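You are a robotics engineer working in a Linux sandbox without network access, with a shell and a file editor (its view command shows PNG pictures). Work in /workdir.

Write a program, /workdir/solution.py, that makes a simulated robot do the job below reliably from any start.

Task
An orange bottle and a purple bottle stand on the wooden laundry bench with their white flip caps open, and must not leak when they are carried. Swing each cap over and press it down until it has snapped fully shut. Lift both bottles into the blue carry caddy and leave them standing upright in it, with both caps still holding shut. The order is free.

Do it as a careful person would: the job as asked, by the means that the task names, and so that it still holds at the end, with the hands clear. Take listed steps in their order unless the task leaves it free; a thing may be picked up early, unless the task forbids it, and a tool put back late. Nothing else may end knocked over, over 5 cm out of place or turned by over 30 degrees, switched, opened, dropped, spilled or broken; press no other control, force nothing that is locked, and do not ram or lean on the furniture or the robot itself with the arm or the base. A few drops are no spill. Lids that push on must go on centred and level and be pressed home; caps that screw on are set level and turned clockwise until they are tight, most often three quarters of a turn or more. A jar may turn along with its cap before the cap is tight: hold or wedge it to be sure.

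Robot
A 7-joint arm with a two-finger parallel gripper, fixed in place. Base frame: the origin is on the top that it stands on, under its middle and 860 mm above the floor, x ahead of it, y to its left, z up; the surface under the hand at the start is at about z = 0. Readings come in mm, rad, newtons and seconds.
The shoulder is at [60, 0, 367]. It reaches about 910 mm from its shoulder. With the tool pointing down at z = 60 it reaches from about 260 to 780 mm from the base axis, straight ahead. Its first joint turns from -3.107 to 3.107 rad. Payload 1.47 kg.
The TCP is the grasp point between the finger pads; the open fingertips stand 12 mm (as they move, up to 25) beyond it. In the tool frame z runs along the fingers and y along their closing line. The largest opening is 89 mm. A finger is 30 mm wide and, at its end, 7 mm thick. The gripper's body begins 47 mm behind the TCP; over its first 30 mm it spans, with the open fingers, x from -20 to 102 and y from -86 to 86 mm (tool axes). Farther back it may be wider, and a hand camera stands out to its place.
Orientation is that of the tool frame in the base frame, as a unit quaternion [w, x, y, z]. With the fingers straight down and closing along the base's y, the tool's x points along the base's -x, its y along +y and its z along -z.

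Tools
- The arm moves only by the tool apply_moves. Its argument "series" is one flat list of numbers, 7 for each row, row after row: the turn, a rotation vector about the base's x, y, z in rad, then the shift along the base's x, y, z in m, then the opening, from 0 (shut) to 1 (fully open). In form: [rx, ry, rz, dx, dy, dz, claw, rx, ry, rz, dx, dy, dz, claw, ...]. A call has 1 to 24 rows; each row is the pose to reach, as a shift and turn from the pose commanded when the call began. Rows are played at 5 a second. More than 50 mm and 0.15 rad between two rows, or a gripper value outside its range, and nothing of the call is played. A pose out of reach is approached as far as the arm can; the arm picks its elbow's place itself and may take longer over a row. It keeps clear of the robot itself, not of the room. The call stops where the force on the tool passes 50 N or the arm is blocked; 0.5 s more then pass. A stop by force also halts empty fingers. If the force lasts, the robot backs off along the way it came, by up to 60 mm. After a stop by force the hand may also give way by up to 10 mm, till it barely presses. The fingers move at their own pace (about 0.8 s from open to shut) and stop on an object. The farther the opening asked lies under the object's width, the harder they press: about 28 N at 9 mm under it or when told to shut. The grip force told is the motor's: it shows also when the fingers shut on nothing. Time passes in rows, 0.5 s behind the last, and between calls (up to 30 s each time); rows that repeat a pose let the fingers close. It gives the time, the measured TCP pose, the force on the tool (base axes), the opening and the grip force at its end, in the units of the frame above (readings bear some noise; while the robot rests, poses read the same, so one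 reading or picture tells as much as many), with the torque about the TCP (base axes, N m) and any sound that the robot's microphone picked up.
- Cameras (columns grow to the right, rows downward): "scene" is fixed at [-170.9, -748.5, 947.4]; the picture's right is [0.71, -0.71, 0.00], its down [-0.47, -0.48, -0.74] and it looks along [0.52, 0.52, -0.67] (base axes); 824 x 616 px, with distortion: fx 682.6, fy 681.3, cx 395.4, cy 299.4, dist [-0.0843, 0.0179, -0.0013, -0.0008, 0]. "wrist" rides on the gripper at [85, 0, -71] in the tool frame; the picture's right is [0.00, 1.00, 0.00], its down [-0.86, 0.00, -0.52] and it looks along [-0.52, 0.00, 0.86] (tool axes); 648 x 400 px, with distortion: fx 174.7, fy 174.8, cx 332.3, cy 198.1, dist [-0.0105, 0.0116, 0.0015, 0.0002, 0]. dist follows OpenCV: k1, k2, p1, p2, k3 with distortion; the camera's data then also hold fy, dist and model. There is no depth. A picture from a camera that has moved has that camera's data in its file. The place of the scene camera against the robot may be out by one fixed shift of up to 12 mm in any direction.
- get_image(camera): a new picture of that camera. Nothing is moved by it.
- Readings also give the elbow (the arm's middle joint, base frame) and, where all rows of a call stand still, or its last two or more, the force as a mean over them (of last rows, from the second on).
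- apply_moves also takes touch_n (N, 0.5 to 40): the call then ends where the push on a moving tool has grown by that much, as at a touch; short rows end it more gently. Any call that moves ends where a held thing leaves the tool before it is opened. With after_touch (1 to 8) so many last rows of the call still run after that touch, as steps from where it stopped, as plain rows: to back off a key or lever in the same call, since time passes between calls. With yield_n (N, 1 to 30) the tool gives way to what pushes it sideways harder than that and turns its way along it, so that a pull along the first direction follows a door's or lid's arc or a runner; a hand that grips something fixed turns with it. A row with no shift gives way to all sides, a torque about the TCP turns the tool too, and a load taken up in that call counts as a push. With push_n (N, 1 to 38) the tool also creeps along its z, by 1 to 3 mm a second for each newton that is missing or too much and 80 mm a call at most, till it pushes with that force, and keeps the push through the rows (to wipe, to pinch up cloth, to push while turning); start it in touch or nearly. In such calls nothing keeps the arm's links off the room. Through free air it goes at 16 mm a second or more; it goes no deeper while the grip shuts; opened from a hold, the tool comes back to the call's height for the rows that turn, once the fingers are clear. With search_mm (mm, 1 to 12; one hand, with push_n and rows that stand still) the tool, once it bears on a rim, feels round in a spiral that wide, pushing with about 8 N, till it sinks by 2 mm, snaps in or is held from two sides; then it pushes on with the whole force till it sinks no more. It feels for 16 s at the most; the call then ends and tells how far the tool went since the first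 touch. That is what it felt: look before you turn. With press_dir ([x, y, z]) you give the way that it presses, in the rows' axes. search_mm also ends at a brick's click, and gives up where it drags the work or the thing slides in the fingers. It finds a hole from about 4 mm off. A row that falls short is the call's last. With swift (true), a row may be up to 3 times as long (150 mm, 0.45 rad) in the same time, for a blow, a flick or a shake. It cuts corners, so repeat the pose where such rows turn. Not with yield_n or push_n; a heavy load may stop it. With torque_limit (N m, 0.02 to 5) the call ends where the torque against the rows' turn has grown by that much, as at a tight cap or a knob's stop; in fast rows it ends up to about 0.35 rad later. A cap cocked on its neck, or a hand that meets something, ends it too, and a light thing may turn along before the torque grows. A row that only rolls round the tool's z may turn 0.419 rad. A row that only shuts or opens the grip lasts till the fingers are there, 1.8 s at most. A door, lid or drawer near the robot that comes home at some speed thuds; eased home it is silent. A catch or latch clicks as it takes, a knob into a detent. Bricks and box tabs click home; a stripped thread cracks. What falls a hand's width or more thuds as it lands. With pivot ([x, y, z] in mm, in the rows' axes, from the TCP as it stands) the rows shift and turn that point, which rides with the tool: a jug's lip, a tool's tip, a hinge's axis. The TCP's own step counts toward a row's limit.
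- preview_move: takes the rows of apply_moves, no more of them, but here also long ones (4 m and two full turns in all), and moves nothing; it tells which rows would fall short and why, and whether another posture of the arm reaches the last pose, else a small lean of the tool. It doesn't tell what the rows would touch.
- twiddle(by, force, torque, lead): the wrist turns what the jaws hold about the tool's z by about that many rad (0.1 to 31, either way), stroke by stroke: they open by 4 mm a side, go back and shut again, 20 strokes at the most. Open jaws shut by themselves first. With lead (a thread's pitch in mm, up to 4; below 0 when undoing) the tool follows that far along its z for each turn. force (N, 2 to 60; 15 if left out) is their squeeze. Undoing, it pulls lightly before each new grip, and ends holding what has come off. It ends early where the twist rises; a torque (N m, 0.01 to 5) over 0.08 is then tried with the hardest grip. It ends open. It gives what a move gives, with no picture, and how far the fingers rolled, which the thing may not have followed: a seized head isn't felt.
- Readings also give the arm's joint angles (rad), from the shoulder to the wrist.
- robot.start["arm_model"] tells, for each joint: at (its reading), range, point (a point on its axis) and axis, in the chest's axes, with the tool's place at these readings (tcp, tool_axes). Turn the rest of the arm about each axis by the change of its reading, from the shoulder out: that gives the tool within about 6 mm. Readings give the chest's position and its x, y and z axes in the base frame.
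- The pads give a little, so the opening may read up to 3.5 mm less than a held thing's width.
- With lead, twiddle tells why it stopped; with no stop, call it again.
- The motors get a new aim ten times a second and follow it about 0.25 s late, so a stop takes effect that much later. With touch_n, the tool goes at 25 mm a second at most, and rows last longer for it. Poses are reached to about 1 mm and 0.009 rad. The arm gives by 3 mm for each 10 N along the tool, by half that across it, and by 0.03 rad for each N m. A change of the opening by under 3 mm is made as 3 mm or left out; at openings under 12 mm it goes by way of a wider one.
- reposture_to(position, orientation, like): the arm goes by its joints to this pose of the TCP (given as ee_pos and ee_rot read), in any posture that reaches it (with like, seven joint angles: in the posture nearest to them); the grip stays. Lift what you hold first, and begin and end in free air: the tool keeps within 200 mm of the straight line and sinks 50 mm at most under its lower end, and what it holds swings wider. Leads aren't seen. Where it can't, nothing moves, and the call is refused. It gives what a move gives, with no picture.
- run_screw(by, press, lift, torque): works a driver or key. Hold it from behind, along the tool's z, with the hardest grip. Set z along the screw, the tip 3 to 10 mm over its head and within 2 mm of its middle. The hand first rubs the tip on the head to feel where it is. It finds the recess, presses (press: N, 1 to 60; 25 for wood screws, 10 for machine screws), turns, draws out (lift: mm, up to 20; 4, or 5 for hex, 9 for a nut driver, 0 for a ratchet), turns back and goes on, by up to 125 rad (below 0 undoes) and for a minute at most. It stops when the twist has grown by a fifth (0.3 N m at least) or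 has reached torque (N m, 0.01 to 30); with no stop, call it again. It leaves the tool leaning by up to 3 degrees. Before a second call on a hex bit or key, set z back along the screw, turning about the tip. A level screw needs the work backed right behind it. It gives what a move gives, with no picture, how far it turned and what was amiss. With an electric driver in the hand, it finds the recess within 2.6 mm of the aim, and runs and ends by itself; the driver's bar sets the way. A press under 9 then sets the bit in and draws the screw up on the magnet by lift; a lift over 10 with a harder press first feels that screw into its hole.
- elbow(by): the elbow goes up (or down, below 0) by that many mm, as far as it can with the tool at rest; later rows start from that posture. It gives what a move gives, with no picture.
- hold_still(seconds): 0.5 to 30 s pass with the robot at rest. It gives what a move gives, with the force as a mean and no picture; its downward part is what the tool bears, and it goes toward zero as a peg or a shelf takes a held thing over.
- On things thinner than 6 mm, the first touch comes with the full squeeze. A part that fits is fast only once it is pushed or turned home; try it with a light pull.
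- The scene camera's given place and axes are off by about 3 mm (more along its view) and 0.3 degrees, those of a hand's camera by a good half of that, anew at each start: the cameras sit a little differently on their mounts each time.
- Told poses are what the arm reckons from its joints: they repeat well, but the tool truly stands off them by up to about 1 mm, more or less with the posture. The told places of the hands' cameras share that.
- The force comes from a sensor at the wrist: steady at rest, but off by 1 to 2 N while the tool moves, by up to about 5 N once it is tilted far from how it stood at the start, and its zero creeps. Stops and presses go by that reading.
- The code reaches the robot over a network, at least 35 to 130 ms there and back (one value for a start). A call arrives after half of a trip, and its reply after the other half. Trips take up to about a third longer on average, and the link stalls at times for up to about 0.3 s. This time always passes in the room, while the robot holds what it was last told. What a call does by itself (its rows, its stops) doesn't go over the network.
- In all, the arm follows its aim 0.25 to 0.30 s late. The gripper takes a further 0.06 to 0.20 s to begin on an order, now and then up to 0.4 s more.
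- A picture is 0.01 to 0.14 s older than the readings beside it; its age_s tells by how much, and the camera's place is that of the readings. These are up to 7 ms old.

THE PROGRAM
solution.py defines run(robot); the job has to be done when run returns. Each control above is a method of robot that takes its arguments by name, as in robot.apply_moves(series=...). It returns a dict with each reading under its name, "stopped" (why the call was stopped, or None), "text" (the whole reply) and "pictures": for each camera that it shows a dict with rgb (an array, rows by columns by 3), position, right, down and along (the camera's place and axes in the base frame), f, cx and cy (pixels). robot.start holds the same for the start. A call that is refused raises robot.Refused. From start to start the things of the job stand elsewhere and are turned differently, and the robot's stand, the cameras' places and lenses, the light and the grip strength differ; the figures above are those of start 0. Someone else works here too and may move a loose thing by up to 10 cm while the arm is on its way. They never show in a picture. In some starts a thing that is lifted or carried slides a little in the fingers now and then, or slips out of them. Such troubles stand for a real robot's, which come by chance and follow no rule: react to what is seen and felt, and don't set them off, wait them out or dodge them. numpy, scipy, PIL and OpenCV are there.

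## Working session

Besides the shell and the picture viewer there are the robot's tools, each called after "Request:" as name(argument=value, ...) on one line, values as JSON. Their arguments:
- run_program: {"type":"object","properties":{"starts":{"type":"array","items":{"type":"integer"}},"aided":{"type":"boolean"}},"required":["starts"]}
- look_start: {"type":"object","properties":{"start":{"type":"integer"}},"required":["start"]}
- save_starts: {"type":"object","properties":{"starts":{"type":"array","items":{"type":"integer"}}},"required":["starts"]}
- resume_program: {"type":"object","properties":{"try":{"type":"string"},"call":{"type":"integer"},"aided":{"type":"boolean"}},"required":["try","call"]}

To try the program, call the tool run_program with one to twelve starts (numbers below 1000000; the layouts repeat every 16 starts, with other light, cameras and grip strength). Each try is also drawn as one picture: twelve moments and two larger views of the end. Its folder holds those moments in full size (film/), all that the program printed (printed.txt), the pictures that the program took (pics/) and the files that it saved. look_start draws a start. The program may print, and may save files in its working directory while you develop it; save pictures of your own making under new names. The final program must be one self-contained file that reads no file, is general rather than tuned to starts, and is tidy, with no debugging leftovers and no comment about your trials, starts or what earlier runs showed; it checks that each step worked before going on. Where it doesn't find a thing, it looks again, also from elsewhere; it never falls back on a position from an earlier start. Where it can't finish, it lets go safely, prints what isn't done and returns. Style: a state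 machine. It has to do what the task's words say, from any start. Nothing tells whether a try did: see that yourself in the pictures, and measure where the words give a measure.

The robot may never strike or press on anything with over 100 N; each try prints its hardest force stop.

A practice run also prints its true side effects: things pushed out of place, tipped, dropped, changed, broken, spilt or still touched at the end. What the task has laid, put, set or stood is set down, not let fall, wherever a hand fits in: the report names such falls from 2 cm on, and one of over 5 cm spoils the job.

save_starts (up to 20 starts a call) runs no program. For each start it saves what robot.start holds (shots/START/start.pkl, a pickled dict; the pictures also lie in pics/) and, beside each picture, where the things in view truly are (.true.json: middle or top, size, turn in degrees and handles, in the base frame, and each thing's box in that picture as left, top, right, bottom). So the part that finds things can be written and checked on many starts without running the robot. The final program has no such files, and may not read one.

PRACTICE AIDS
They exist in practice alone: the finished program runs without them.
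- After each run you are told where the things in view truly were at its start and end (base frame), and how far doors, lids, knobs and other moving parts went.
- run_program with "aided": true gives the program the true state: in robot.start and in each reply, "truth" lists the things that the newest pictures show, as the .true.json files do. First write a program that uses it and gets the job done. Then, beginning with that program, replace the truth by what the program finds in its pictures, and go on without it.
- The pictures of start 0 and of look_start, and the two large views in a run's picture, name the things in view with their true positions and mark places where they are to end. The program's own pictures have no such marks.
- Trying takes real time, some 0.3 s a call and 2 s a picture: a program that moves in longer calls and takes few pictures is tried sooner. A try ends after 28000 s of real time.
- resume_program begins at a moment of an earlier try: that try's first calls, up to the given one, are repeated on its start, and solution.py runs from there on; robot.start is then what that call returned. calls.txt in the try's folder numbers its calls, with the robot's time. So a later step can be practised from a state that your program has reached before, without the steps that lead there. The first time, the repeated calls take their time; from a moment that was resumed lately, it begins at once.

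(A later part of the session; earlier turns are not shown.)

Request:
run_program(starts=[3,12], aided=true)

```text
start 3: the program ran to its end; ended at 127 s after 82 calls; force stops 0; side effects: none; picture: runs/007_start3/film.png
truly, at the start (base frame, mm): collar gel flip cap middle [416.0, -58.0, 149.0], turned to 70.0 degrees (shut 0.0, open 150.0); brush rinse flip cap middle [549.0, 96.0, 139.0], turned to 70.0 degrees (shut 0.0, open 150.0); collar gel bottle middle [430.0, -63.0, 66.0], turned 72.0 degrees; carry caddy middle [810.0, 5.0, 105.0], turned 0.0 degrees; brush rinse bottle middle [536.0, 87.0, 61.0], turned -56.0 degrees
truly, at the end (base frame, mm): collar gel flip cap middle [704.0, 66.0, 140.0], turned to -0.0 degrees (shut 0.0, open 150.0); brush rinse flip cap middle [703.0, -55.0, 130.0], turned to -0.0 degrees (shut 0.0, open 150.0); collar gel bottle middle [704.0, 66.0, 70.0], turned 87.0 degrees; carry caddy middle [810.0, 5.0, 105.0], turned 0.0 degrees; brush rinse bottle middle [703.0, -55.0, 65.0], turned -61.0 degrees; electric toothbrush head middle [775.0, 326.0, 205.0], turned to -0.0 degrees (shut 0.0, open 360.0); electric toothbrush button middle [775.0, 321.0, 90.0], slid to -0.0 (shut 0.0, open 3.0); rechargeable battery middle [580.0, 230.0, 25.0], turned 0.0 degrees; rechargeable battery middle [540.0, 215.0, 25.0], turned 0.0 degrees; electric toothbrush middle [775.0, 335.0, 105.0], turned 0.0 degrees; bobbin middle [880.0, 200.0, 6.0], turned 0.0 degrees; rechargeable battery middle [500.0, 230.0, 25.0], turned 0.0 degrees; bobbin middle [870.0, 270.0, 6.0], turned 0.0 degrees; toothbrush charger middle [690.0, 400.0, 21.0], turned 0.0 degrees; battery charger contact lid middle [520.0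, 405.0, 70.0], turned to -0.0 degrees (shut 0.0, open 160.0)
truly, parts that move: collar gel flip cap turns from 0 (shut) to 150 (open) degrees: 70 at the start, -0 to 70 on the way, -0 at the end; brush rinse flip cap turns from 0 (shut) to 150 (open) degrees: 70 at the start, -0 to 70 on the way, -0 at the end; electric toothbrush head turns from 0 (shut) to 360 (open) degrees: -0 at the start, -0 to -0 on the way, -0 at the end; electric toothbrush button slides from 0 (shut) to 3 (open) mm: -0 at the start, -0 to -0 on the way, -0 at the end; battery charger contact lid turns from 0 (shut) to 160 (open) degrees: -0 at the start, -0 to -0 on the way, -0 at the end; ultraviolet steriliser start button slides from 0 (shut) to 3 (open) mm: -0 at the start, -0 to -0 on the way, -0 at the end; laundry bench middle top drawer slides from 0 (shut) to 390 (open) mm: 0 at the start, 0 to 0 on the way, 0 at the end; bobbin winder start button slides from 0 (shut) to 3 (open) mm: -0 at the start, -0 to -0 on the way, -0 at the end

start 12: the program ran to its end; ended at 118 s after 82 calls; force stops 0; side effects: none; picture: runs/007_start12/film.png
truly, at the start (base frame, mm): collar gel flip cap middle [366.0, 96.0, 149.0], turned to 70.0 degrees (shut 0.0, open 150.0); brush rinse flip cap middle [542.0, 48.0, 139.0], turned to 70.0 degrees (shut 0.0, open 150.0); collar gel bottle middle [378.0, 87.0, 66.0], turned 54.0 degrees; carry caddy middle [810.0, 5.0, 105.0], turned 0.0 degrees; brush rinse bottle middle [553.0, 38.0, 61.0], turned 49.0 degrees
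truly, at the end (base frame, mm): collar gel flip cap middle [702.0, 66.0, 140.0], turned to -0.0 degrees (shut 0.0, open 150.0); brush rinse flip cap middle [702.0, -59.0, 130.0], turned to -0.0 degrees (shut 0.0, open 150.0); collar gel bottle middle [702.0, 66.0, 70.0], turned 90.0 degrees; carry caddy middle [810.0, 5.0, 105.0], turned 0.0 degrees; brush rinse bottle middle [702.0, -59.0, 65.0], turned -63.0 degrees; electric toothbrush head middle [775.0, 326.0, 205.0], turned to -0.0 degrees (shut 0.0, open 360.0); rechargeable battery middle [580.0, 230.0, 25.0], turned 0.0 degrees; rechargeable battery middle [540.0, 215.0, 25.0], turned 0.0 degrees; electric toothbrush button middle [775.0, 321.0, 90.0], slid to -0.0 (shut 0.0, open 3.0); rechargeable battery middle [500.0, 230.0, 25.0], turned 0.0 degrees; electric toothbrush middle [775.0, 335.0, 105.0], turned 0.0 degrees; bobbin middle [880.0, 200.0, 6.0], turned 0.0 degrees; bobbin middle [870.0, 270.0, 6.0], turned 0.0 degrees; thread reel middle [950.0, 200.0, 22.0], turned 0.0 degrees; battery charger contact lid middle [520.0, 405.0, 70.0], turned to -0.0 degrees (shut 0.0, open 160.0); toothbrush charger middle [690.0, 400.0, 21.0], turned 0.0 degrees
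truly, parts that move: collar gel flip cap turns from 0 (shut) to 150 (open) degrees: 70 at the start, 0 to 70 on the way, -0 at the end; brush rinse flip cap turns from 0 (shut) to 150 (open) degrees: 70 at the start, 0 to 70 on the way, -0 at the end; electric toothbrush head turns from 0 (shut) to 360 (open) degrees: -0 at the start, -0 to -0 on the way, -0 at the end; electric toothbrush button slides from 0 (shut) to 3 (open) mm: -0 at the start, -0 to -0 on the way, -0 at the end; battery charger contact lid turns from 0 (shut) to 160 (open) degrees: -0 at the start, -0 to -0 on the way, -0 at the end; ultraviolet steriliser start button slides from 0 (shut) to 3 (open) mm: -0 at the start, -0 to -0 on the way, -0 at the end; ultraviolet steriliser lid turns from 0 (shut) to 100 (open) degrees: -0 at the start, -0 to -0 on the way, -0 at the end; laundry bench middle top drawer slides from 0 (shut) to 390 (open) mm: 0 at the start, 0 to 0 on the way, 0 at the end
```

```bash
cd /workdir/runs; cat 007_start3/log.txt 007_start12/log.txt
```

```text
8.2 START pics [] lean 0  -> CHOOSE cpu 0.2
10.4 MEASURE_CADDY pics [0] lean 29  caddy [812.    8.2] 0.0 err [2.  3.2] 0.0 -> CHOOSE cpu 0.1
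10.4 SEARCH pics [1] lean 29  orange [424.3 -58.3  66. ] yaw 74 flap 72 up err [-5.7  4.7] 2 -> CHOOSE cpu 0.3
10.4 SEARCH pics [2] lean 29  purple [531.1  93.3  61. ] yaw -57 flap 73 up err [-4.9  6.3] -1 -> CHOOSE cpu 0.3
13.7 INSPECT pics [3] lean 0  purple [535.8  86.9  61. ] yaw -56 flap 84 up err [-0.2 -0.1] -0 -> CHOOSE cpu 0.2
26.7 FOLD_CAP pics [4] lean 0  purple [537.   86.9  61. ] yaw -53 flap 74 up err [ 1.  -0.1] 3 -> PRESS_CAP cpu 0.1
29.7      stopped in row 10: the force on the tool changed by as much as was ask ['heard: click'] z 155.6 F [0.0, 0.6, -0.1] open 0.0
32.0 PRESS_CAP pics [] lean -0  purple [537.   86.9  61. ] yaw -53 flap 0 up snapped err [ 1.  -0.1] 3 -> CHOOSE cpu 0.0
35.0 INSPECT pics [5] lean -0  purple [536.2  87.4  61. ] yaw -50 flap 0 up snapped err [0.2 0.4] 4 -> CHOOSE cpu 0.2
37.5 INSPECT pics [6] lean -0  orange [430.5 -62.1  66. ] yaw 72 flap 70 up err [0.5 0.9] 0 -> CHOOSE cpu 0.2
50.4 FOLD_CAP pics [7] lean -0  orange [429.4 -62.9  66. ] yaw 72 flap 69 up err [-0.6  0.1] 0 -> PRESS_CAP cpu 0.1
53.0      stopped in row 9: the force on the tool changed by as much as was aske ['heard: click'] z 164.9 F [0.4, 0.6, 1.1] open 0.0
55.3 PRESS_CAP pics [] lean -0  orange [429.4 -62.9  66. ] yaw 72 flap 0 up snapped err [-0.6  0.1] 0 -> CHOOSE cpu 0.0
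58.6 INSPECT pics [8] lean 0  orange [430.6 -61.9  66. ] yaw 74 flap 0 up snapped err [0.6 1.1] 2 -> CHOOSE cpu 0.2
72.0 GRIP pics [9, 10] lean -20  orange [430.2 -63.   66. ] yaw 77 flap 0 up snapped err [ 0.2 -0. ] 5 -> CARRY cpu 0.5
84.5      stopped in row 10: the force on the tool changed by as much as was ask [] z 112.4 F [-0.2, 0.4, -2.6] open 40.1
87.3 CARRY pics [11] lean -20  caddy [812.    8.2] 0.0 err [2.  3.2] 0.0 orange [703.8  65.3  70. ] yaw 90 flap 0 up snapped -> CHOOSE cpu 0.1
91.3 INSPECT pics [12] lean 20  orange [705.3  66.6  70. ] yaw 87 flap 0 up snapped err [1.3 0.6] -0 -> CHOOSE cpu 0.4
93.6 INSPECT pics [13] lean 0  purple [535.9  87.4  61. ] yaw -48 flap 0 up snapped err [-0.1  0.4] 6 -> CHOOSE cpu 0.2
106.2 GRIP pics [14, 15] lean -10  purple [536.2  87.4  61. ] yaw -53 flap 0 up snapped err [0.2 0.4] 1 -> CARRY cpu 0.4
117.1      stopped in row 9: the force on the tool changed by as much as was aske [] z 108.5 F [-0.3, 0.5, -1.7] open 35.3
120.2 CARRY pics [16] lean -10  caddy [812.    8.2] 0.0 err [2.  3.2] 0.0 purple [704.1 -55.5  65. ] yaw -60 flap 0 up snapped -> CHOOSE cpu 0.1
123.4 INSPECT pics [17] lean 20  purple [705.1 -55.   65. ] yaw -62 flap 0 up snapped err [2.1 0. ] -1 -> CHOOSE cpu 0.2
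125.6 INSPECT pics [18] lean 0  orange [705.3  65.9  70. ] yaw 89 flap 0 up snapped err [ 1.3 -0.1] 2 -> CHOOSE cpu 0.2
127.0 FINISH pics [] lean 0  orange [705.3  65.9  70. ] yaw 89 flap 0 up snapped err [ 1.3 -0.1] 2 -> DONE cpu 0.0
6.5 START pics [] lean 0  -> CHOOSE cpu 0.2
8.6 MEASURE_CADDY pics [0] lean 30  caddy [810.    7.4] -0.3 err [0.  2.4] -0.3 -> CHOOSE cpu 0.1
8.6 SEARCH pics [1] lean 30  orange [376.8  76.2  66. ] yaw 84 flap 96 up err [ -1.2 -10.8] 30 -> CHOOSE cpu 0.5
8.6 SEARCH pics [2] lean 30  purple [545.9  27.1  61. ] yaw 51 flap 73 up err [ -7.1 -10.9] 2 -> CHOOSE cpu 0.3
11.8 INSPECT pics [3] lean 0  purple [551.5  38.6  61. ] yaw 50 flap 71 up err [-1.5  0.6] 1 -> CHOOSE cpu 0.2
24.1       ['heard: click'] z 159.4 F [0.1, -0.2, 0.2] open 0.0
24.1 FOLD_CAP pics [4] lean -0  purple [551.5  37.8  61. ] yaw 50 flap 71 up err [-1.5 -0.2] 1 -> PRESS_CAP cpu 0.1
26.6      stopped in row 8: the force on the tool changed by as much as was aske [] z 155.5 F [-0.5, -0.4, 2.0] open 0.0
28.9 PRESS_CAP pics [] lean -0  purple [551.5  37.8  61. ] yaw 50 flap 0 up snapped err [-1.5 -0.2] 1 -> CHOOSE cpu 0.0
31.2 INSPECT pics [5] lean 0  purple [551.3  38.4  61. ] yaw 46 flap 0 up snapped err [-1.7  0.4] -3 -> CHOOSE cpu 0.2
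33.5 INSPECT pics [6] lean -0  orange [376.   88.2  66. ] yaw 53 flap 70 up err [-2.   1.2] -1 -> CHOOSE cpu 0.2
44.8       ['heard: click'] z 170.5 F [0.0, 0.0, 0.1] open 0.0
44.8 FOLD_CAP pics [7] lean -0  orange [376.  87.  66.] yaw 55 flap 70 up err [-2.  0.] 1 -> PRESS_CAP cpu 0.1
47.0      stopped in row 8: the force on the tool changed by as much as was aske [] z 164.5 F [-0.6, -0.3, 0.9] open 0.0
49.3 PRESS_CAP pics [] lean 0  orange [376.  87.  66.] yaw 55 flap 0 up snapped err [-2.  0.] 1 -> CHOOSE cpu 0.0
51.4 INSPECT pics [8] lean -0  orange [376.2  87.6  66. ] yaw 54 flap 0 up snapped err [-1.8  0.6] -0 -> CHOOSE cpu 0.2
63.1 GRIP pics [9, 10] lean -20  orange [375.8  86.1  66. ] yaw 54 flap 0 up snapped err [-2.2 -0.9] -0 -> CARRY cpu 0.5
74.8      stopped in row 10: the force on the tool changed by as much as was ask [] z 112.2 F [0.6, 0.0, -1.8] open 40.0
77.7 CARRY pics [11] lean -20  caddy [810.    7.4] -0.3 err [0.  2.4] -0.3 orange [701.7  64.2  70. ] yaw 90 flap 0 up snapped -> CHOOSE cpu 0.1
81.6 INSPECT pics [12] lean 20  orange [700.5  67.1  70. ] yaw 89 flap 0 up snapped err [-1.5  1.1] -1 -> CHOOSE cpu 0.4
83.6 INSPECT pics [13] lean 0  purple [551.2  38.4  61. ] yaw 48 flap 0 up snapped err [-1.8  0.4] -1 -> CHOOSE cpu 0.3
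95.7 GRIP pics [14, 15] lean -10  purple [550.1  36.5  61. ] yaw 52 flap 0 up snapped err [-2.9 -1.5] 3 -> CARRY cpu 0.4
108.2      stopped in row 10: the force on the tool changed by as much as was ask [] z 101.8 F [0.0, 0.3, -1.4] open 39.7
111.3 CARRY pics [16] lean -11  caddy [810.    7.4] -0.3 err [0.  2.4] -0.3 purple [702.2 -55.2  65. ] yaw -60 flap 0 up snapped -> CHOOSE cpu 0.1
114.4 INSPECT pics [17] lean 20  purple [701.7 -58.4  65. ] yaw -65 flap 0 up snapped err [-0.3  0.6] -2 -> CHOOSE cpu 0.2
116.2 INSPECT pics [18] lean 20  orange [700.4  67.7  70. ] yaw 89 flap 0 up snapped err [-1.6  1.7] -1 -> CHOOSE cpu 0.3
117.7 FINISH pics [] lean 20  orange [700.4  67.7  70. ] yaw 89 flap 0 up snapped err [-1.6  1.7] -1 -> DONE cpu 0.0
```

View /workdir/runs/007_start3/film.png

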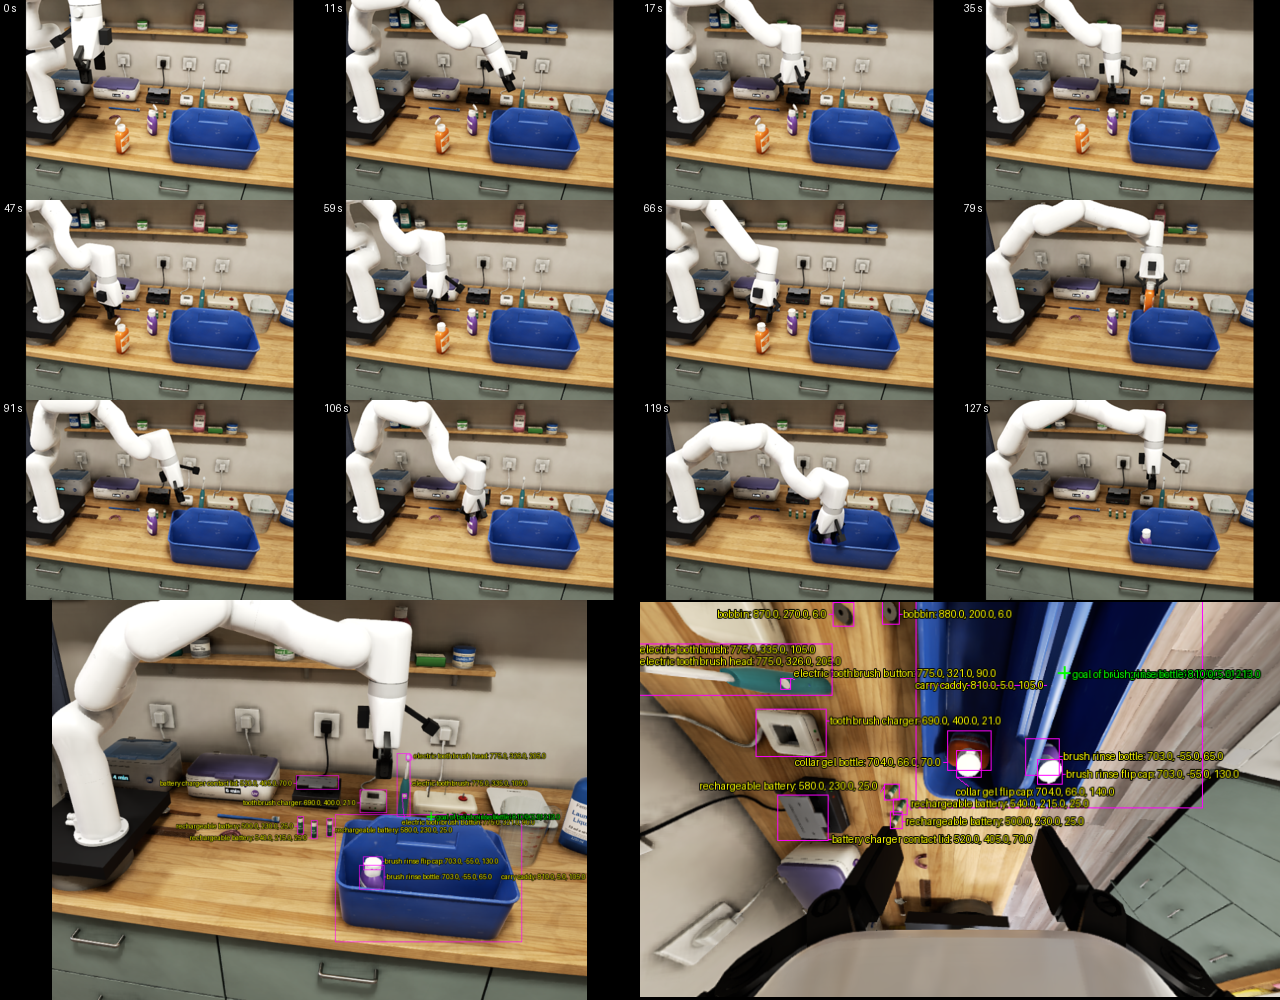

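Request:
run_program(starts=[5,1,6,8,14,15,20,23], aided=true)

```text
start 5: the program ran to its end; ended at 147 s after 132 calls; force stops 0; side effects: none; picture: runs/008_start5/film.png
truly, at the start (base frame, mm): collar gel flip cap middle [259.0, 92.0, 149.0], turned to 70.0 degrees (shut 0.0, open 150.0); brush rinse flip cap middle [760.0, 247.0, 139.0], turned to 70.0 degrees (shut 0.0, open 150.0); collar gel bottle middle [273.0, 99.0, 66.0], turned 116.0 degrees; carry caddy middle [884.0, 32.0, 105.0], turned 0.0 degrees; brush rinse bottle middle [747.0, 239.0, 61.0], turned -58.0 degrees
truly, at the end (base frame, mm): collar gel flip cap middle [776.0, -29.0, 140.0], turned to -0.0 degrees (shut 0.0, open 150.0); brush rinse flip cap middle [747.0, 239.0, 126.0], turned to -0.0 degrees (shut 0.0, open 150.0); collar gel bottle middle [776.0, -29.0, 70.0], turned 45.0 degrees; carry caddy middle [884.0, 32.0, 105.0], turned 0.0 degrees; brush rinse bottle middle [747.0, 239.0, 61.0], turned -58.0 degrees; electric toothbrush head middle [875.0, 326.0, 205.0], turned to -0.0 degrees (shut 0.0, open 360.0); rechargeable battery middle [680.0, 230.0, 25.0], turned 0.0 degrees; rechargeable battery middle [640.0, 215.0, 25.0], turned 0.0 degrees; electric toothbrush button middle [875.0, 321.0, 90.0], slid to -0.0 (shut 0.0, open 3.0); rechargeable battery middle [600.0, 230.0, 25.0], turned 0.0 degrees; battery charger contact lid middle [620.0, 405.0, 70.0], turned to -0.0 degrees (shut 0.0, open 160.0); electric toothbrush middle [875.0, 335.0, 105.0], turned 0.0 degrees; toothbrush charger middle [790.0, 400.0, 21.0], turned 0.0 degrees; battery charger middle [620.0, 402.0, 36.0], turned 0.0 degrees; toothbrush middle [442.0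, 270.0, 9.0], turned -90.0 degrees; bobbin middle [970.0, 270.0, 6.0], turned 0.0 degrees
truly, parts that move: collar gel flip cap turns from 0 (shut) to 150 (open) degrees: 70 at the start, -0 to 70 on the way, -0 at the end; brush rinse flip cap turns from 0 (shut) to 150 (open) degrees: 70 at the start, -0 to 70 on the way, -0 at the end; electric toothbrush head turns from 0 (shut) to 360 (open) degrees: -0 at the start, -0 to -0 on the way, -0 at the end; electric toothbrush button slides from 0 (shut) to 3 (open) mm: -0 at the start, -0 to -0 on the way, -0 at the end; battery charger contact lid turns from 0 (shut) to 160 (open) degrees: -0 at the start, -0 to -0 on the way, -0 at the end; ultrasonic cleaner start button slides from 0 (shut) to 3 (open) mm: -0 at the start, -0 to -0 on the way, -0 at the end; ultraviolet steriliser lid turns from 0 (shut) to 100 (open) degrees: -0 at the start, -0 to -0 on the way, -0 at the end; ultrasonic cleaner lid turns from 0 (shut) to 100 (open) degrees: -0 at the start, -0 to -0 on the way, -0 at the end
Not done: the purple bottle is not in the caddy.

start 1: the program ran to its end; ended at 177 s after 124 calls; force stops 0; side effects: none; picture: runs/008_start1/film.png
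truly, at the start (base frame, mm): collar gel flip cap middle [369.0, 147.0, 149.0], turned to 70.0 degrees (shut 0.0, open 150.0); brush rinse flip cap middle [294.0, -92.0, 139.0], turned to 70.0 degrees (shut 0.0, open 150.0); collar gel bottle middle [365.0, 162.0, 66.0], turned -166.0 degrees; carry caddy middle [704.0, 18.0, 105.0], turned 179.0 degrees; brush rinse bottle middle [280.0, -99.0, 61.0], turned -63.0 degrees
truly, at the end (base frame, mm): collar gel flip cap middle [580.0, -20.0, 140.0], turned to -0.0 degrees (shut 0.0, open 150.0); brush rinse flip cap middle [600.0, 96.0, 130.0], turned to -0.0 degrees (shut 0.0, open 150.0); collar gel bottle middle [580.0, -20.0, 70.0], turned 111.0 degrees; carry caddy middle [702.0, 24.0, 105.0], turned 177.0 degrees; brush rinse bottle middle [600.0, 96.0, 65.0], turned 57.0 degrees; rechargeable battery middle [490.0, 215.0, 25.0], turned 0.0 degrees; rechargeable battery middle [530.0, 230.0, 25.0], turned 0.0 degrees; rechargeable battery middle [450.0, 230.0, 25.0], turned 0.0 degrees; electric toothbrush head middle [725.0, 326.0, 205.0], turned to -0.0 degrees (shut 0.0, open 360.0); electric toothbrush button middle [725.0, 321.0, 90.0], slid to -0.0 (shut 0.0, open 3.0); mouth guard middle [270.0, 180.0, 5.0], turned 0.0 degrees
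truly, parts that move: collar gel flip cap turns from 0 (shut) to 150 (open) degrees: 70 at the start, -0 to 70 on the way, -0 at the end; brush rinse flip cap turns from 0 (shut) to 150 (open) degrees: 70 at the start, 0 to 70 on the way, -0 at the end; electric toothbrush head turns from 0 (shut) to 360 (open) degrees: -0 at the start, -0 to -0 on the way, -0 at the end; electric toothbrush button slides from 0 (shut) to 3 (open) mm: -0 at the start, -0 to -0 on the way, -0 at the end; ultraviolet steriliser start button slides from 0 (shut) to 3 (open) mm: -0 at the start, -0 to -0 on the way, -0 at the end; battery charger contact lid turns from 0 (shut) to 160 (open) degrees: -0 at the start, -0 to -0 on the way, -0 at the end; ultraviolet steriliser lid turns from 0 (shut) to 100 (open) degrees: -0 at the start, -0 to -0 on the way, -0 at the end; laundry bench middle top drawer slides from 0 (shut) to 390 (open) mm: 0 at the start, 0 to 0 on the way, 0 at the end

start 6: the program ran to its end; ended at 118 s after 83 calls; force stops 0; side effects: none; picture: runs/008_start6/film.png
truly, at the start (base frame, mm): collar gel flip cap middle [367.0, 179.0, 149.0], turned to 70.0 degrees (shut 0.0, open 150.0); brush rinse flip cap middle [302.0, -4.0, 139.0], turned to 70.0 degrees (shut 0.0, open 150.0); collar gel bottle middle [382.0, 178.0, 66.0], turned 85.0 degrees; carry caddy middle [760.0, 5.0, 105.0], turned 0.0 degrees; brush rinse bottle middle [296.0, -18.0, 61.0], turned -23.0 degrees
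truly, at the end (base frame, mm): collar gel flip cap middle [653.0, -52.0, 140.0], turned to -0.0 degrees (shut 0.0, open 150.0); brush rinse flip cap middle [653.0, 63.0, 130.0], turned to -0.0 degrees (shut 0.0, open 150.0); collar gel bottle middle [653.0, -52.0, 70.0], turned -58.0 degrees; carry caddy middle [760.0, 5.0, 105.0], turned 0.0 degrees; brush rinse bottle middle [653.0, 63.0, 65.0], turned 56.0 degrees; rechargeable battery middle [530.0, 230.0, 25.0], turned 0.0 degrees; rechargeable battery middle [490.0, 215.0, 25.0], turned 0.0 degrees; electric toothbrush button middle [725.0, 321.0, 90.0], slid to -0.0 (shut 0.0, open 3.0); rechargeable battery middle [450.0, 230.0, 25.0], turned 0.0 degrees; thread reel middle [900.0, 200.0, 22.0], turned 0.0 degrees
truly, parts that move: collar gel flip cap turns from 0 (shut) to 150 (open) degrees: 70 at the start, 0 to 70 on the way, -0 at the end; brush rinse flip cap turns from 0 (shut) to 150 (open) degrees: 70 at the start, 0 to 70 on the way, -0 at the end; electric toothbrush head turns from 0 (shut) to 360 (open) degrees: -0 at the start, -0 to -0 on the way, -0 at the end; electric toothbrush button slides from 0 (shut) to 3 (open) mm: -0 at the start, -0 to -0 on the way, -0 at the end; ultraviolet steriliser start button slides from 0 (shut) to 3 (open) mm: -0 at the start, -0 to -0 on the way, -0 at the end; battery charger contact lid turns from 0 (shut) to 160 (open) degrees: -0 at the start, -0 to -0 on the way, -0 at the end; ultraviolet steriliser lid turns from 0 (shut) to 100 (open) degrees: -0 at the start, -0 to -0 on the way, -0 at the end; laundry bench middle top drawer slides from 0 (shut) to 390 (open) mm: 0 at the start, 0 to 0 on the way, 0 at the end

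start 8: the program ran to its end; ended at 120 s after 82 calls; force stops 0; side effects: none; picture: runs/008_start8/film.png
truly, at the start (base frame, mm): collar gel flip cap middle [366.0, 55.0, 149.0], turned to 70.0 degrees (shut 0.0, open 150.0); brush rinse flip cap middle [315.0, -68.0, 139.0], turned to 70.0 degrees (shut 0.0, open 150.0); collar gel bottle middle [367.0, 70.0, 66.0], turned 177.0 degrees; carry caddy middle [760.0, 5.0, 105.0], turned 0.0 degrees; brush rinse bottle middle [321.0, -82.0, 61.0], turned 24.0 degrees
truly, at the end (base frame, mm): collar gel flip cap middle [654.0, -47.0, 140.0], turned to -0.0 degrees (shut 0.0, open 150.0); brush rinse flip cap middle [654.0, 66.0, 130.0], turned to -0.0 degrees (shut 0.0, open 150.0); collar gel bottle middle [654.0, -47.0, 70.0], turned 119.0 degrees; carry caddy middle [760.0, 5.0, 105.0], turned 0.0 degrees; brush rinse bottle middle [654.0, 66.0, 65.0], turned 58.0 degrees; electric toothbrush head middle [725.0, 326.0, 205.0], turned to -0.0 degrees (shut 0.0, open 360.0); rechargeable battery middle [530.0, 230.0, 25.0], turned 0.0 degrees; rechargeable battery middle [490.0, 215.0, 25.0], turned 0.0 degrees; rechargeable battery middle [450.0, 230.0, 25.0], turned 0.0 degrees; electric toothbrush button middle [725.0, 321.0, 90.0], slid to -0.0 (shut 0.0, open 3.0); bobbin middle [830.0, 200.0, 6.0], turned 0.0 degrees
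truly, parts that move: collar gel flip cap turns from 0 (shut) to 150 (open) degrees: 70 at the start, 0 to 70 on the way, -0 at the end; brush rinse flip cap turns from 0 (shut) to 150 (open) degrees: 70 at the start, -0 to 70 on the way, -0 at the end; electric toothbrush head turns from 0 (shut) to 360 (open) degrees: -0 at the start, -0 to -0 on the way, -0 at the end; electric toothbrush button slides from 0 (shut) to 3 (open) mm: -0 at the start, -0 to -0 on the way, -0 at the end; ultraviolet steriliser start button slides from 0 (shut) to 3 (open) mm: -0 at the start, -0 to -0 on the way, -0 at the end; battery charger contact lid turns from 0 (shut) to 160 (open) degrees: -0 at the start, -0 to -0 on the way, -0 at the end; ultraviolet steriliser lid turns from 0 (shut) to 100 (open) degrees: -0 at the start, -0 to -0 on the way, -0 at the end; laundry bench middle top drawer slides from 0 (shut) to 390 (open) mm: 0 at the start, 0 to 0 on the way, 0 at the end

start 14: the program ran to its end; ended at 123 s after 83 calls; force stops 0; side effects: none; picture: runs/008_start14/film.png
truly, at the start (base frame, mm): collar gel flip cap middle [564.0, 81.0, 149.0], turned to 70.0 degrees (shut 0.0, open 150.0); brush rinse flip cap middle [472.0, -63.0, 139.0], turned to 70.0 degrees (shut 0.0, open 150.0); collar gel bottle middle [573.0, 69.0, 66.0], turned 36.0 degrees; carry caddy middle [860.0, 5.0, 105.0], turned 0.0 degrees; brush rinse bottle middle [464.0, -76.0, 61.0], turned -34.0 degrees
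truly, at the end (base frame, mm): collar gel flip cap middle [754.0, 75.0, 140.0], turned to -0.0 degrees (shut 0.0, open 150.0); brush rinse flip cap middle [768.0, -46.0, 130.0], turned to -0.0 degrees (shut 0.0, open 150.0); collar gel bottle middle [754.0, 75.0, 70.0], turned -42.0 degrees; carry caddy middle [860.0, 5.0, 105.0], turned 0.0 degrees; brush rinse bottle middle [768.0, -46.0, 65.0], turned -121.0 degrees; electric toothbrush head middle [825.0, 326.0, 205.0], turned to -0.0 degrees (shut 0.0, open 360.0); rechargeable battery middle [630.0, 230.0, 25.0], turned 0.0 degrees; rechargeable battery middle [590.0, 215.0, 25.0], turned 0.0 degrees; electric toothbrush button middle [825.0, 321.0, 90.0], slid to -0.0 (shut 0.0, open 3.0); rechargeable battery middle [550.0, 230.0, 25.0], turned 0.0 degrees; electric toothbrush middle [825.0, 335.0, 105.0], turned 0.0 degrees; bobbin middle [930.0, 200.0, 6.0], turned 0.0 degrees; bobbin middle [920.0, 270.0, 6.0], turned 0.0 degrees; thread reel middle [1000.0, 200.0, 22.0], turned 0.0 degrees; battery charger contact lid middle [570.0, 405.0, 70.0], turned to -0.0 degrees (shut 0.0, open 160.0); toothbrush charger middle [740.0, 400.0, 21.0], turned 0.0 degrees
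truly, parts that move: collar gel flip cap turns from 0 (shut) to 150 (open) degrees: 70 at the start, -0 to 70 on the way, -0 at the end; brush rinse flip cap turns from 0 (shut) to 150 (open) degrees: 70 at the start, -0 to 70 on the way, -0 at the end; electric toothbrush head turns from 0 (shut) to 360 (open) degrees: -0 at the start, -0 to -0 on the way, -0 at the end; electric toothbrush button slides from 0 (shut) to 3 (open) mm: -0 at the start, -0 to -0 on the way, -0 at the end; ultraviolet steriliser start button slides from 0 (shut) to 3 (open) mm: -0 at the start, -0 to -0 on the way, -0 at the end; laundry bench middle top drawer slides from 0 (shut) to 390 (open) mm: 0 at the start, 0 to 0 on the way, 0 at the end; battery charger contact lid turns from 0 (shut) to 160 (open) degrees: -0 at the start, -0 to -0 on the way, -0 at the end

start 15: the program ran to its end; ended at 128 s after 84 calls; force stops 0; side effects: none; picture: runs/008_start15/film.png
truly, at the start (base frame, mm): collar gel flip cap middle [230.0, -117.0, 149.0], turned to 70.0 degrees (shut 0.0, open 150.0); brush rinse flip cap middle [504.0, -102.0, 139.0], turned to 70.0 degrees (shut 0.0, open 150.0); collar gel bottle middle [235.0, -103.0, 66.0], turned 161.0 degrees; carry caddy middle [807.0, 13.0, 105.0], turned 9.0 degrees; brush rinse bottle middle [518.0, -109.0, 61.0], turned 64.0 degrees
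truly, at the end (base frame, mm): collar gel flip cap middle [691.0, 61.0, 140.0], turned to -0.0 degrees (shut 0.0, open 150.0); brush rinse flip cap middle [720.0, -54.0, 130.0], turned to -0.0 degrees (shut 0.0, open 150.0); collar gel bottle middle [691.0, 61.0, 70.0], turned -99.0 degrees; carry caddy middle [807.0, 13.0, 105.0], turned 9.0 degrees; brush rinse bottle middle [720.0, -54.0, 65.0], turned -92.0 degrees; rechargeable battery middle [590.0, 215.0, 25.0], turned 0.0 degrees; rechargeable battery middle [630.0, 230.0, 25.0], turned 0.0 degrees; electric toothbrush head middle [825.0, 326.0, 205.0], turned to -0.0 degrees (shut 0.0, open 360.0); rechargeable battery middle [550.0, 230.0, 25.0], turned 0.0 degrees; electric toothbrush button middle [825.0, 321.0, 90.0], slid to -0.0 (shut 0.0, open 3.0); electric toothbrush middle [825.0, 335.0, 105.0], turned 0.0 degrees; battery charger contact lid middle [570.0, 405.0, 70.0], turned to -0.0 degrees (shut 0.0, open 160.0); mouth guard middle [370.0, 180.0, 5.0], turned 0.0 degrees; bobbin middle [930.0, 200.0, 6.0], turned 0.0 degrees; toothbrush middle [392.0, 270.0, 9.0], turned -90.0 degrees; battery charger middle [570.0, 402.0, 36.0], turned 0.0 degrees
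truly, parts that move: collar gel flip cap turns from 0 (shut) to 150 (open) degrees: 70 at the start, 0 to 70 on the way, -0 at the end; brush rinse flip cap turns from 0 (shut) to 150 (open) degrees: 70 at the start, 0 to 70 on the way, -0 at the end; electric toothbrush head turns from 0 (shut) to 360 (open) degrees: -0 at the start, -0 to -0 on the way, -0 at the end; electric toothbrush button slides from 0 (shut) to 3 (open) mm: -0 at the start, -0 to -0 on the way, -0 at the end; laundry bench middle top drawer slides from 0 (shut) to 390 (open) mm: 0 at the start, 0 to 0 on the way, 0 at the end; laundry bench left top drawer slides from 0 (shut) to 390 (open) mm: 0 at the start, 0 to 0 on the way, 0 at the end; battery charger contact lid turns from 0 (shut) to 160 (open) degrees: -0 at the start, -0 to -0 on the way, -0 at the end

start 20: the program ran to its end; ended at 236 s after 167 calls; force stops 0; side effects: none; picture: runs/008_start20/film.png
truly, at the start (base frame, mm): collar gel flip cap middle [307.0, 84.0, 149.0], turned to 70.0 degrees (shut 0.0, open 150.0); brush rinse flip cap middle [384.0, -32.0, 139.0], turned to 70.0 degrees (shut 0.0, open 150.0); collar gel bottle middle [308.0, 69.0, 66.0], turned 2.0 degrees; carry caddy middle [806.0, -11.0, 105.0], turned -95.0 degrees; brush rinse bottle middle [394.0, -21.0, 61.0], turned 139.0 degrees
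truly, at the end (base frame, mm): collar gel flip cap middle [741.0, -110.0, 140.0], turned to -0.0 degrees (shut 0.0, open 150.0); brush rinse flip cap middle [748.0, -13.0, 130.0], turned to -0.0 degrees (shut 0.0, open 150.0); collar gel bottle middle [741.0, -110.0, 70.0], turned -37.0 degrees; carry caddy middle [806.0, -11.0, 105.0], turned -95.0 degrees; brush rinse bottle middle [748.0, -13.0, 65.0], turned 172.0 degrees; rechargeable battery middle [640.0, 215.0, 25.0], turned 0.0 degrees; rechargeable battery middle [680.0, 230.0, 25.0], turned 0.0 degrees; rechargeable battery middle [600.0, 230.0, 25.0], turned 0.0 degrees
truly, parts that move: collar gel flip cap turns from 0 (shut) to 150 (open) degrees: 70 at the start, 0 to 70 on the way, -0 at the end; brush rinse flip cap turns from 0 (shut) to 150 (open) degrees: 70 at the start, 0 to 70 on the way, -0 at the end; electric toothbrush head turns from 0 (shut) to 360 (open) degrees: -0 at the start, -0 to -0 on the way, -0 at the end; electric toothbrush button slides from 0 (shut) to 3 (open) mm: -0 at the start, -0 to -0 on the way, -0 at the end; ultraviolet steriliser start button slides from 0 (shut) to 3 (open) mm: -0 at the start, -0 to -0 on the way, -0 at the end; laundry bench left top drawer slides from 0 (shut) to 390 (open) mm: 0 at the start, 0 to 0 on the way, 0 at the end; ultraviolet steriliser lid turns from 0 (shut) to 100 (open) degrees: -0 at the start, -0 to -0 on the way, -0 at the end; ultrasonic cleaner start button slides from 0 (shut) to 3 (open) mm: -0 at the start, -0 to -0 on the way, -0 at the end

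start 23: the program ran to its end; ended at 460 s after 336 calls; force stops 0; side effects: collar gel tipped; picture: runs/008_start23/film.png
truly, at the start (base frame, mm): collar gel flip cap middle [229.0, 92.0, 149.0], turned to 70.0 degrees (shut 0.0, open 150.0); brush rinse flip cap middle [502.0, 9.0, 139.0], turned to 70.0 degrees (shut 0.0, open 150.0); collar gel bottle middle [233.0, 77.0, 66.0], turned 15.0 degrees; carry caddy middle [891.0, -40.0, 105.0], turned 3.0 degrees; brush rinse bottle middle [489.0, 1.0, 61.0], turned -60.0 degrees
truly, at the end (base frame, mm): brush rinse flip cap middle [793.0, 21.0, 130.0], turned to -0.0 degrees (shut 0.0, open 150.0); collar gel bottle middle [682.0, 90.0, 20.0], turned 92.0 degrees; carry caddy middle [891.0, -40.0, 105.0], turned 3.0 degrees; brush rinse bottle middle [793.0, 21.0, 65.0], turned -60.0 degrees; electric toothbrush head middle [825.0, 326.0, 205.0], turned to -0.0 degrees (shut 0.0, open 360.0); electric toothbrush button middle [825.0, 321.0, 90.0], slid to -0.0 (shut 0.0, open 3.0); rechargeable battery middle [630.0, 230.0, 25.0], turned 0.0 degrees; rechargeable battery middle [590.0, 215.0, 25.0], turned 0.0 degrees; bobbin middle [930.0, 200.0, 6.0], turned 0.0 degrees; electric toothbrush middle [825.0, 335.0, 105.0], turned 0.0 degrees; rechargeable battery middle [550.0, 230.0, 25.0], turned 0.0 degrees; thread reel middle [1000.0, 200.0, 22.0], turned 0.0 degrees; bobbin middle [920.0, 270.0, 6.0], turned 0.0 degrees; thread reel middle [990.0, 280.0, 22.0], turned 0.0 degrees
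truly, parts that move: collar gel flip cap turns from 0 (shut) to 150 (open) degrees: 70 at the start, 0 to 70 on the way, 0 at the end; brush rinse flip cap turns from 0 (shut) to 150 (open) degrees: 70 at the start, 0 to 70 on the way, -0 at the end; electric toothbrush head turns from 0 (shut) to 360 (open) degrees: -0 at the start, -0 to -0 on the way, -0 at the end; electric toothbrush button slides from 0 (shut) to 3 (open) mm: -0 at the start, -0 to -0 on the way, -0 at the end; battery charger contact lid turns from 0 (shut) to 160 (open) degrees: -0 at the start, -0 to -0 on the way, -0 at the end; ultraviolet steriliser start button slides from 0 (shut) to 3 (open) mm: -0 at the start, -0 to -0 on the way, -0 at the end; laundry bench middle top drawer slides from 0 (shut) to 390 (open) mm: 0 at the start, 0 to 0 on the way, 0 at the end; ultraviolet steriliser lid turns from 0 (shut) to 100 (open) degrees: -0 at the start, -0 to -0 on the way, -0 at the end
Not done: the orange bottle is not known to have its cap snapped shut and is not upright and is not in the caddy.
```

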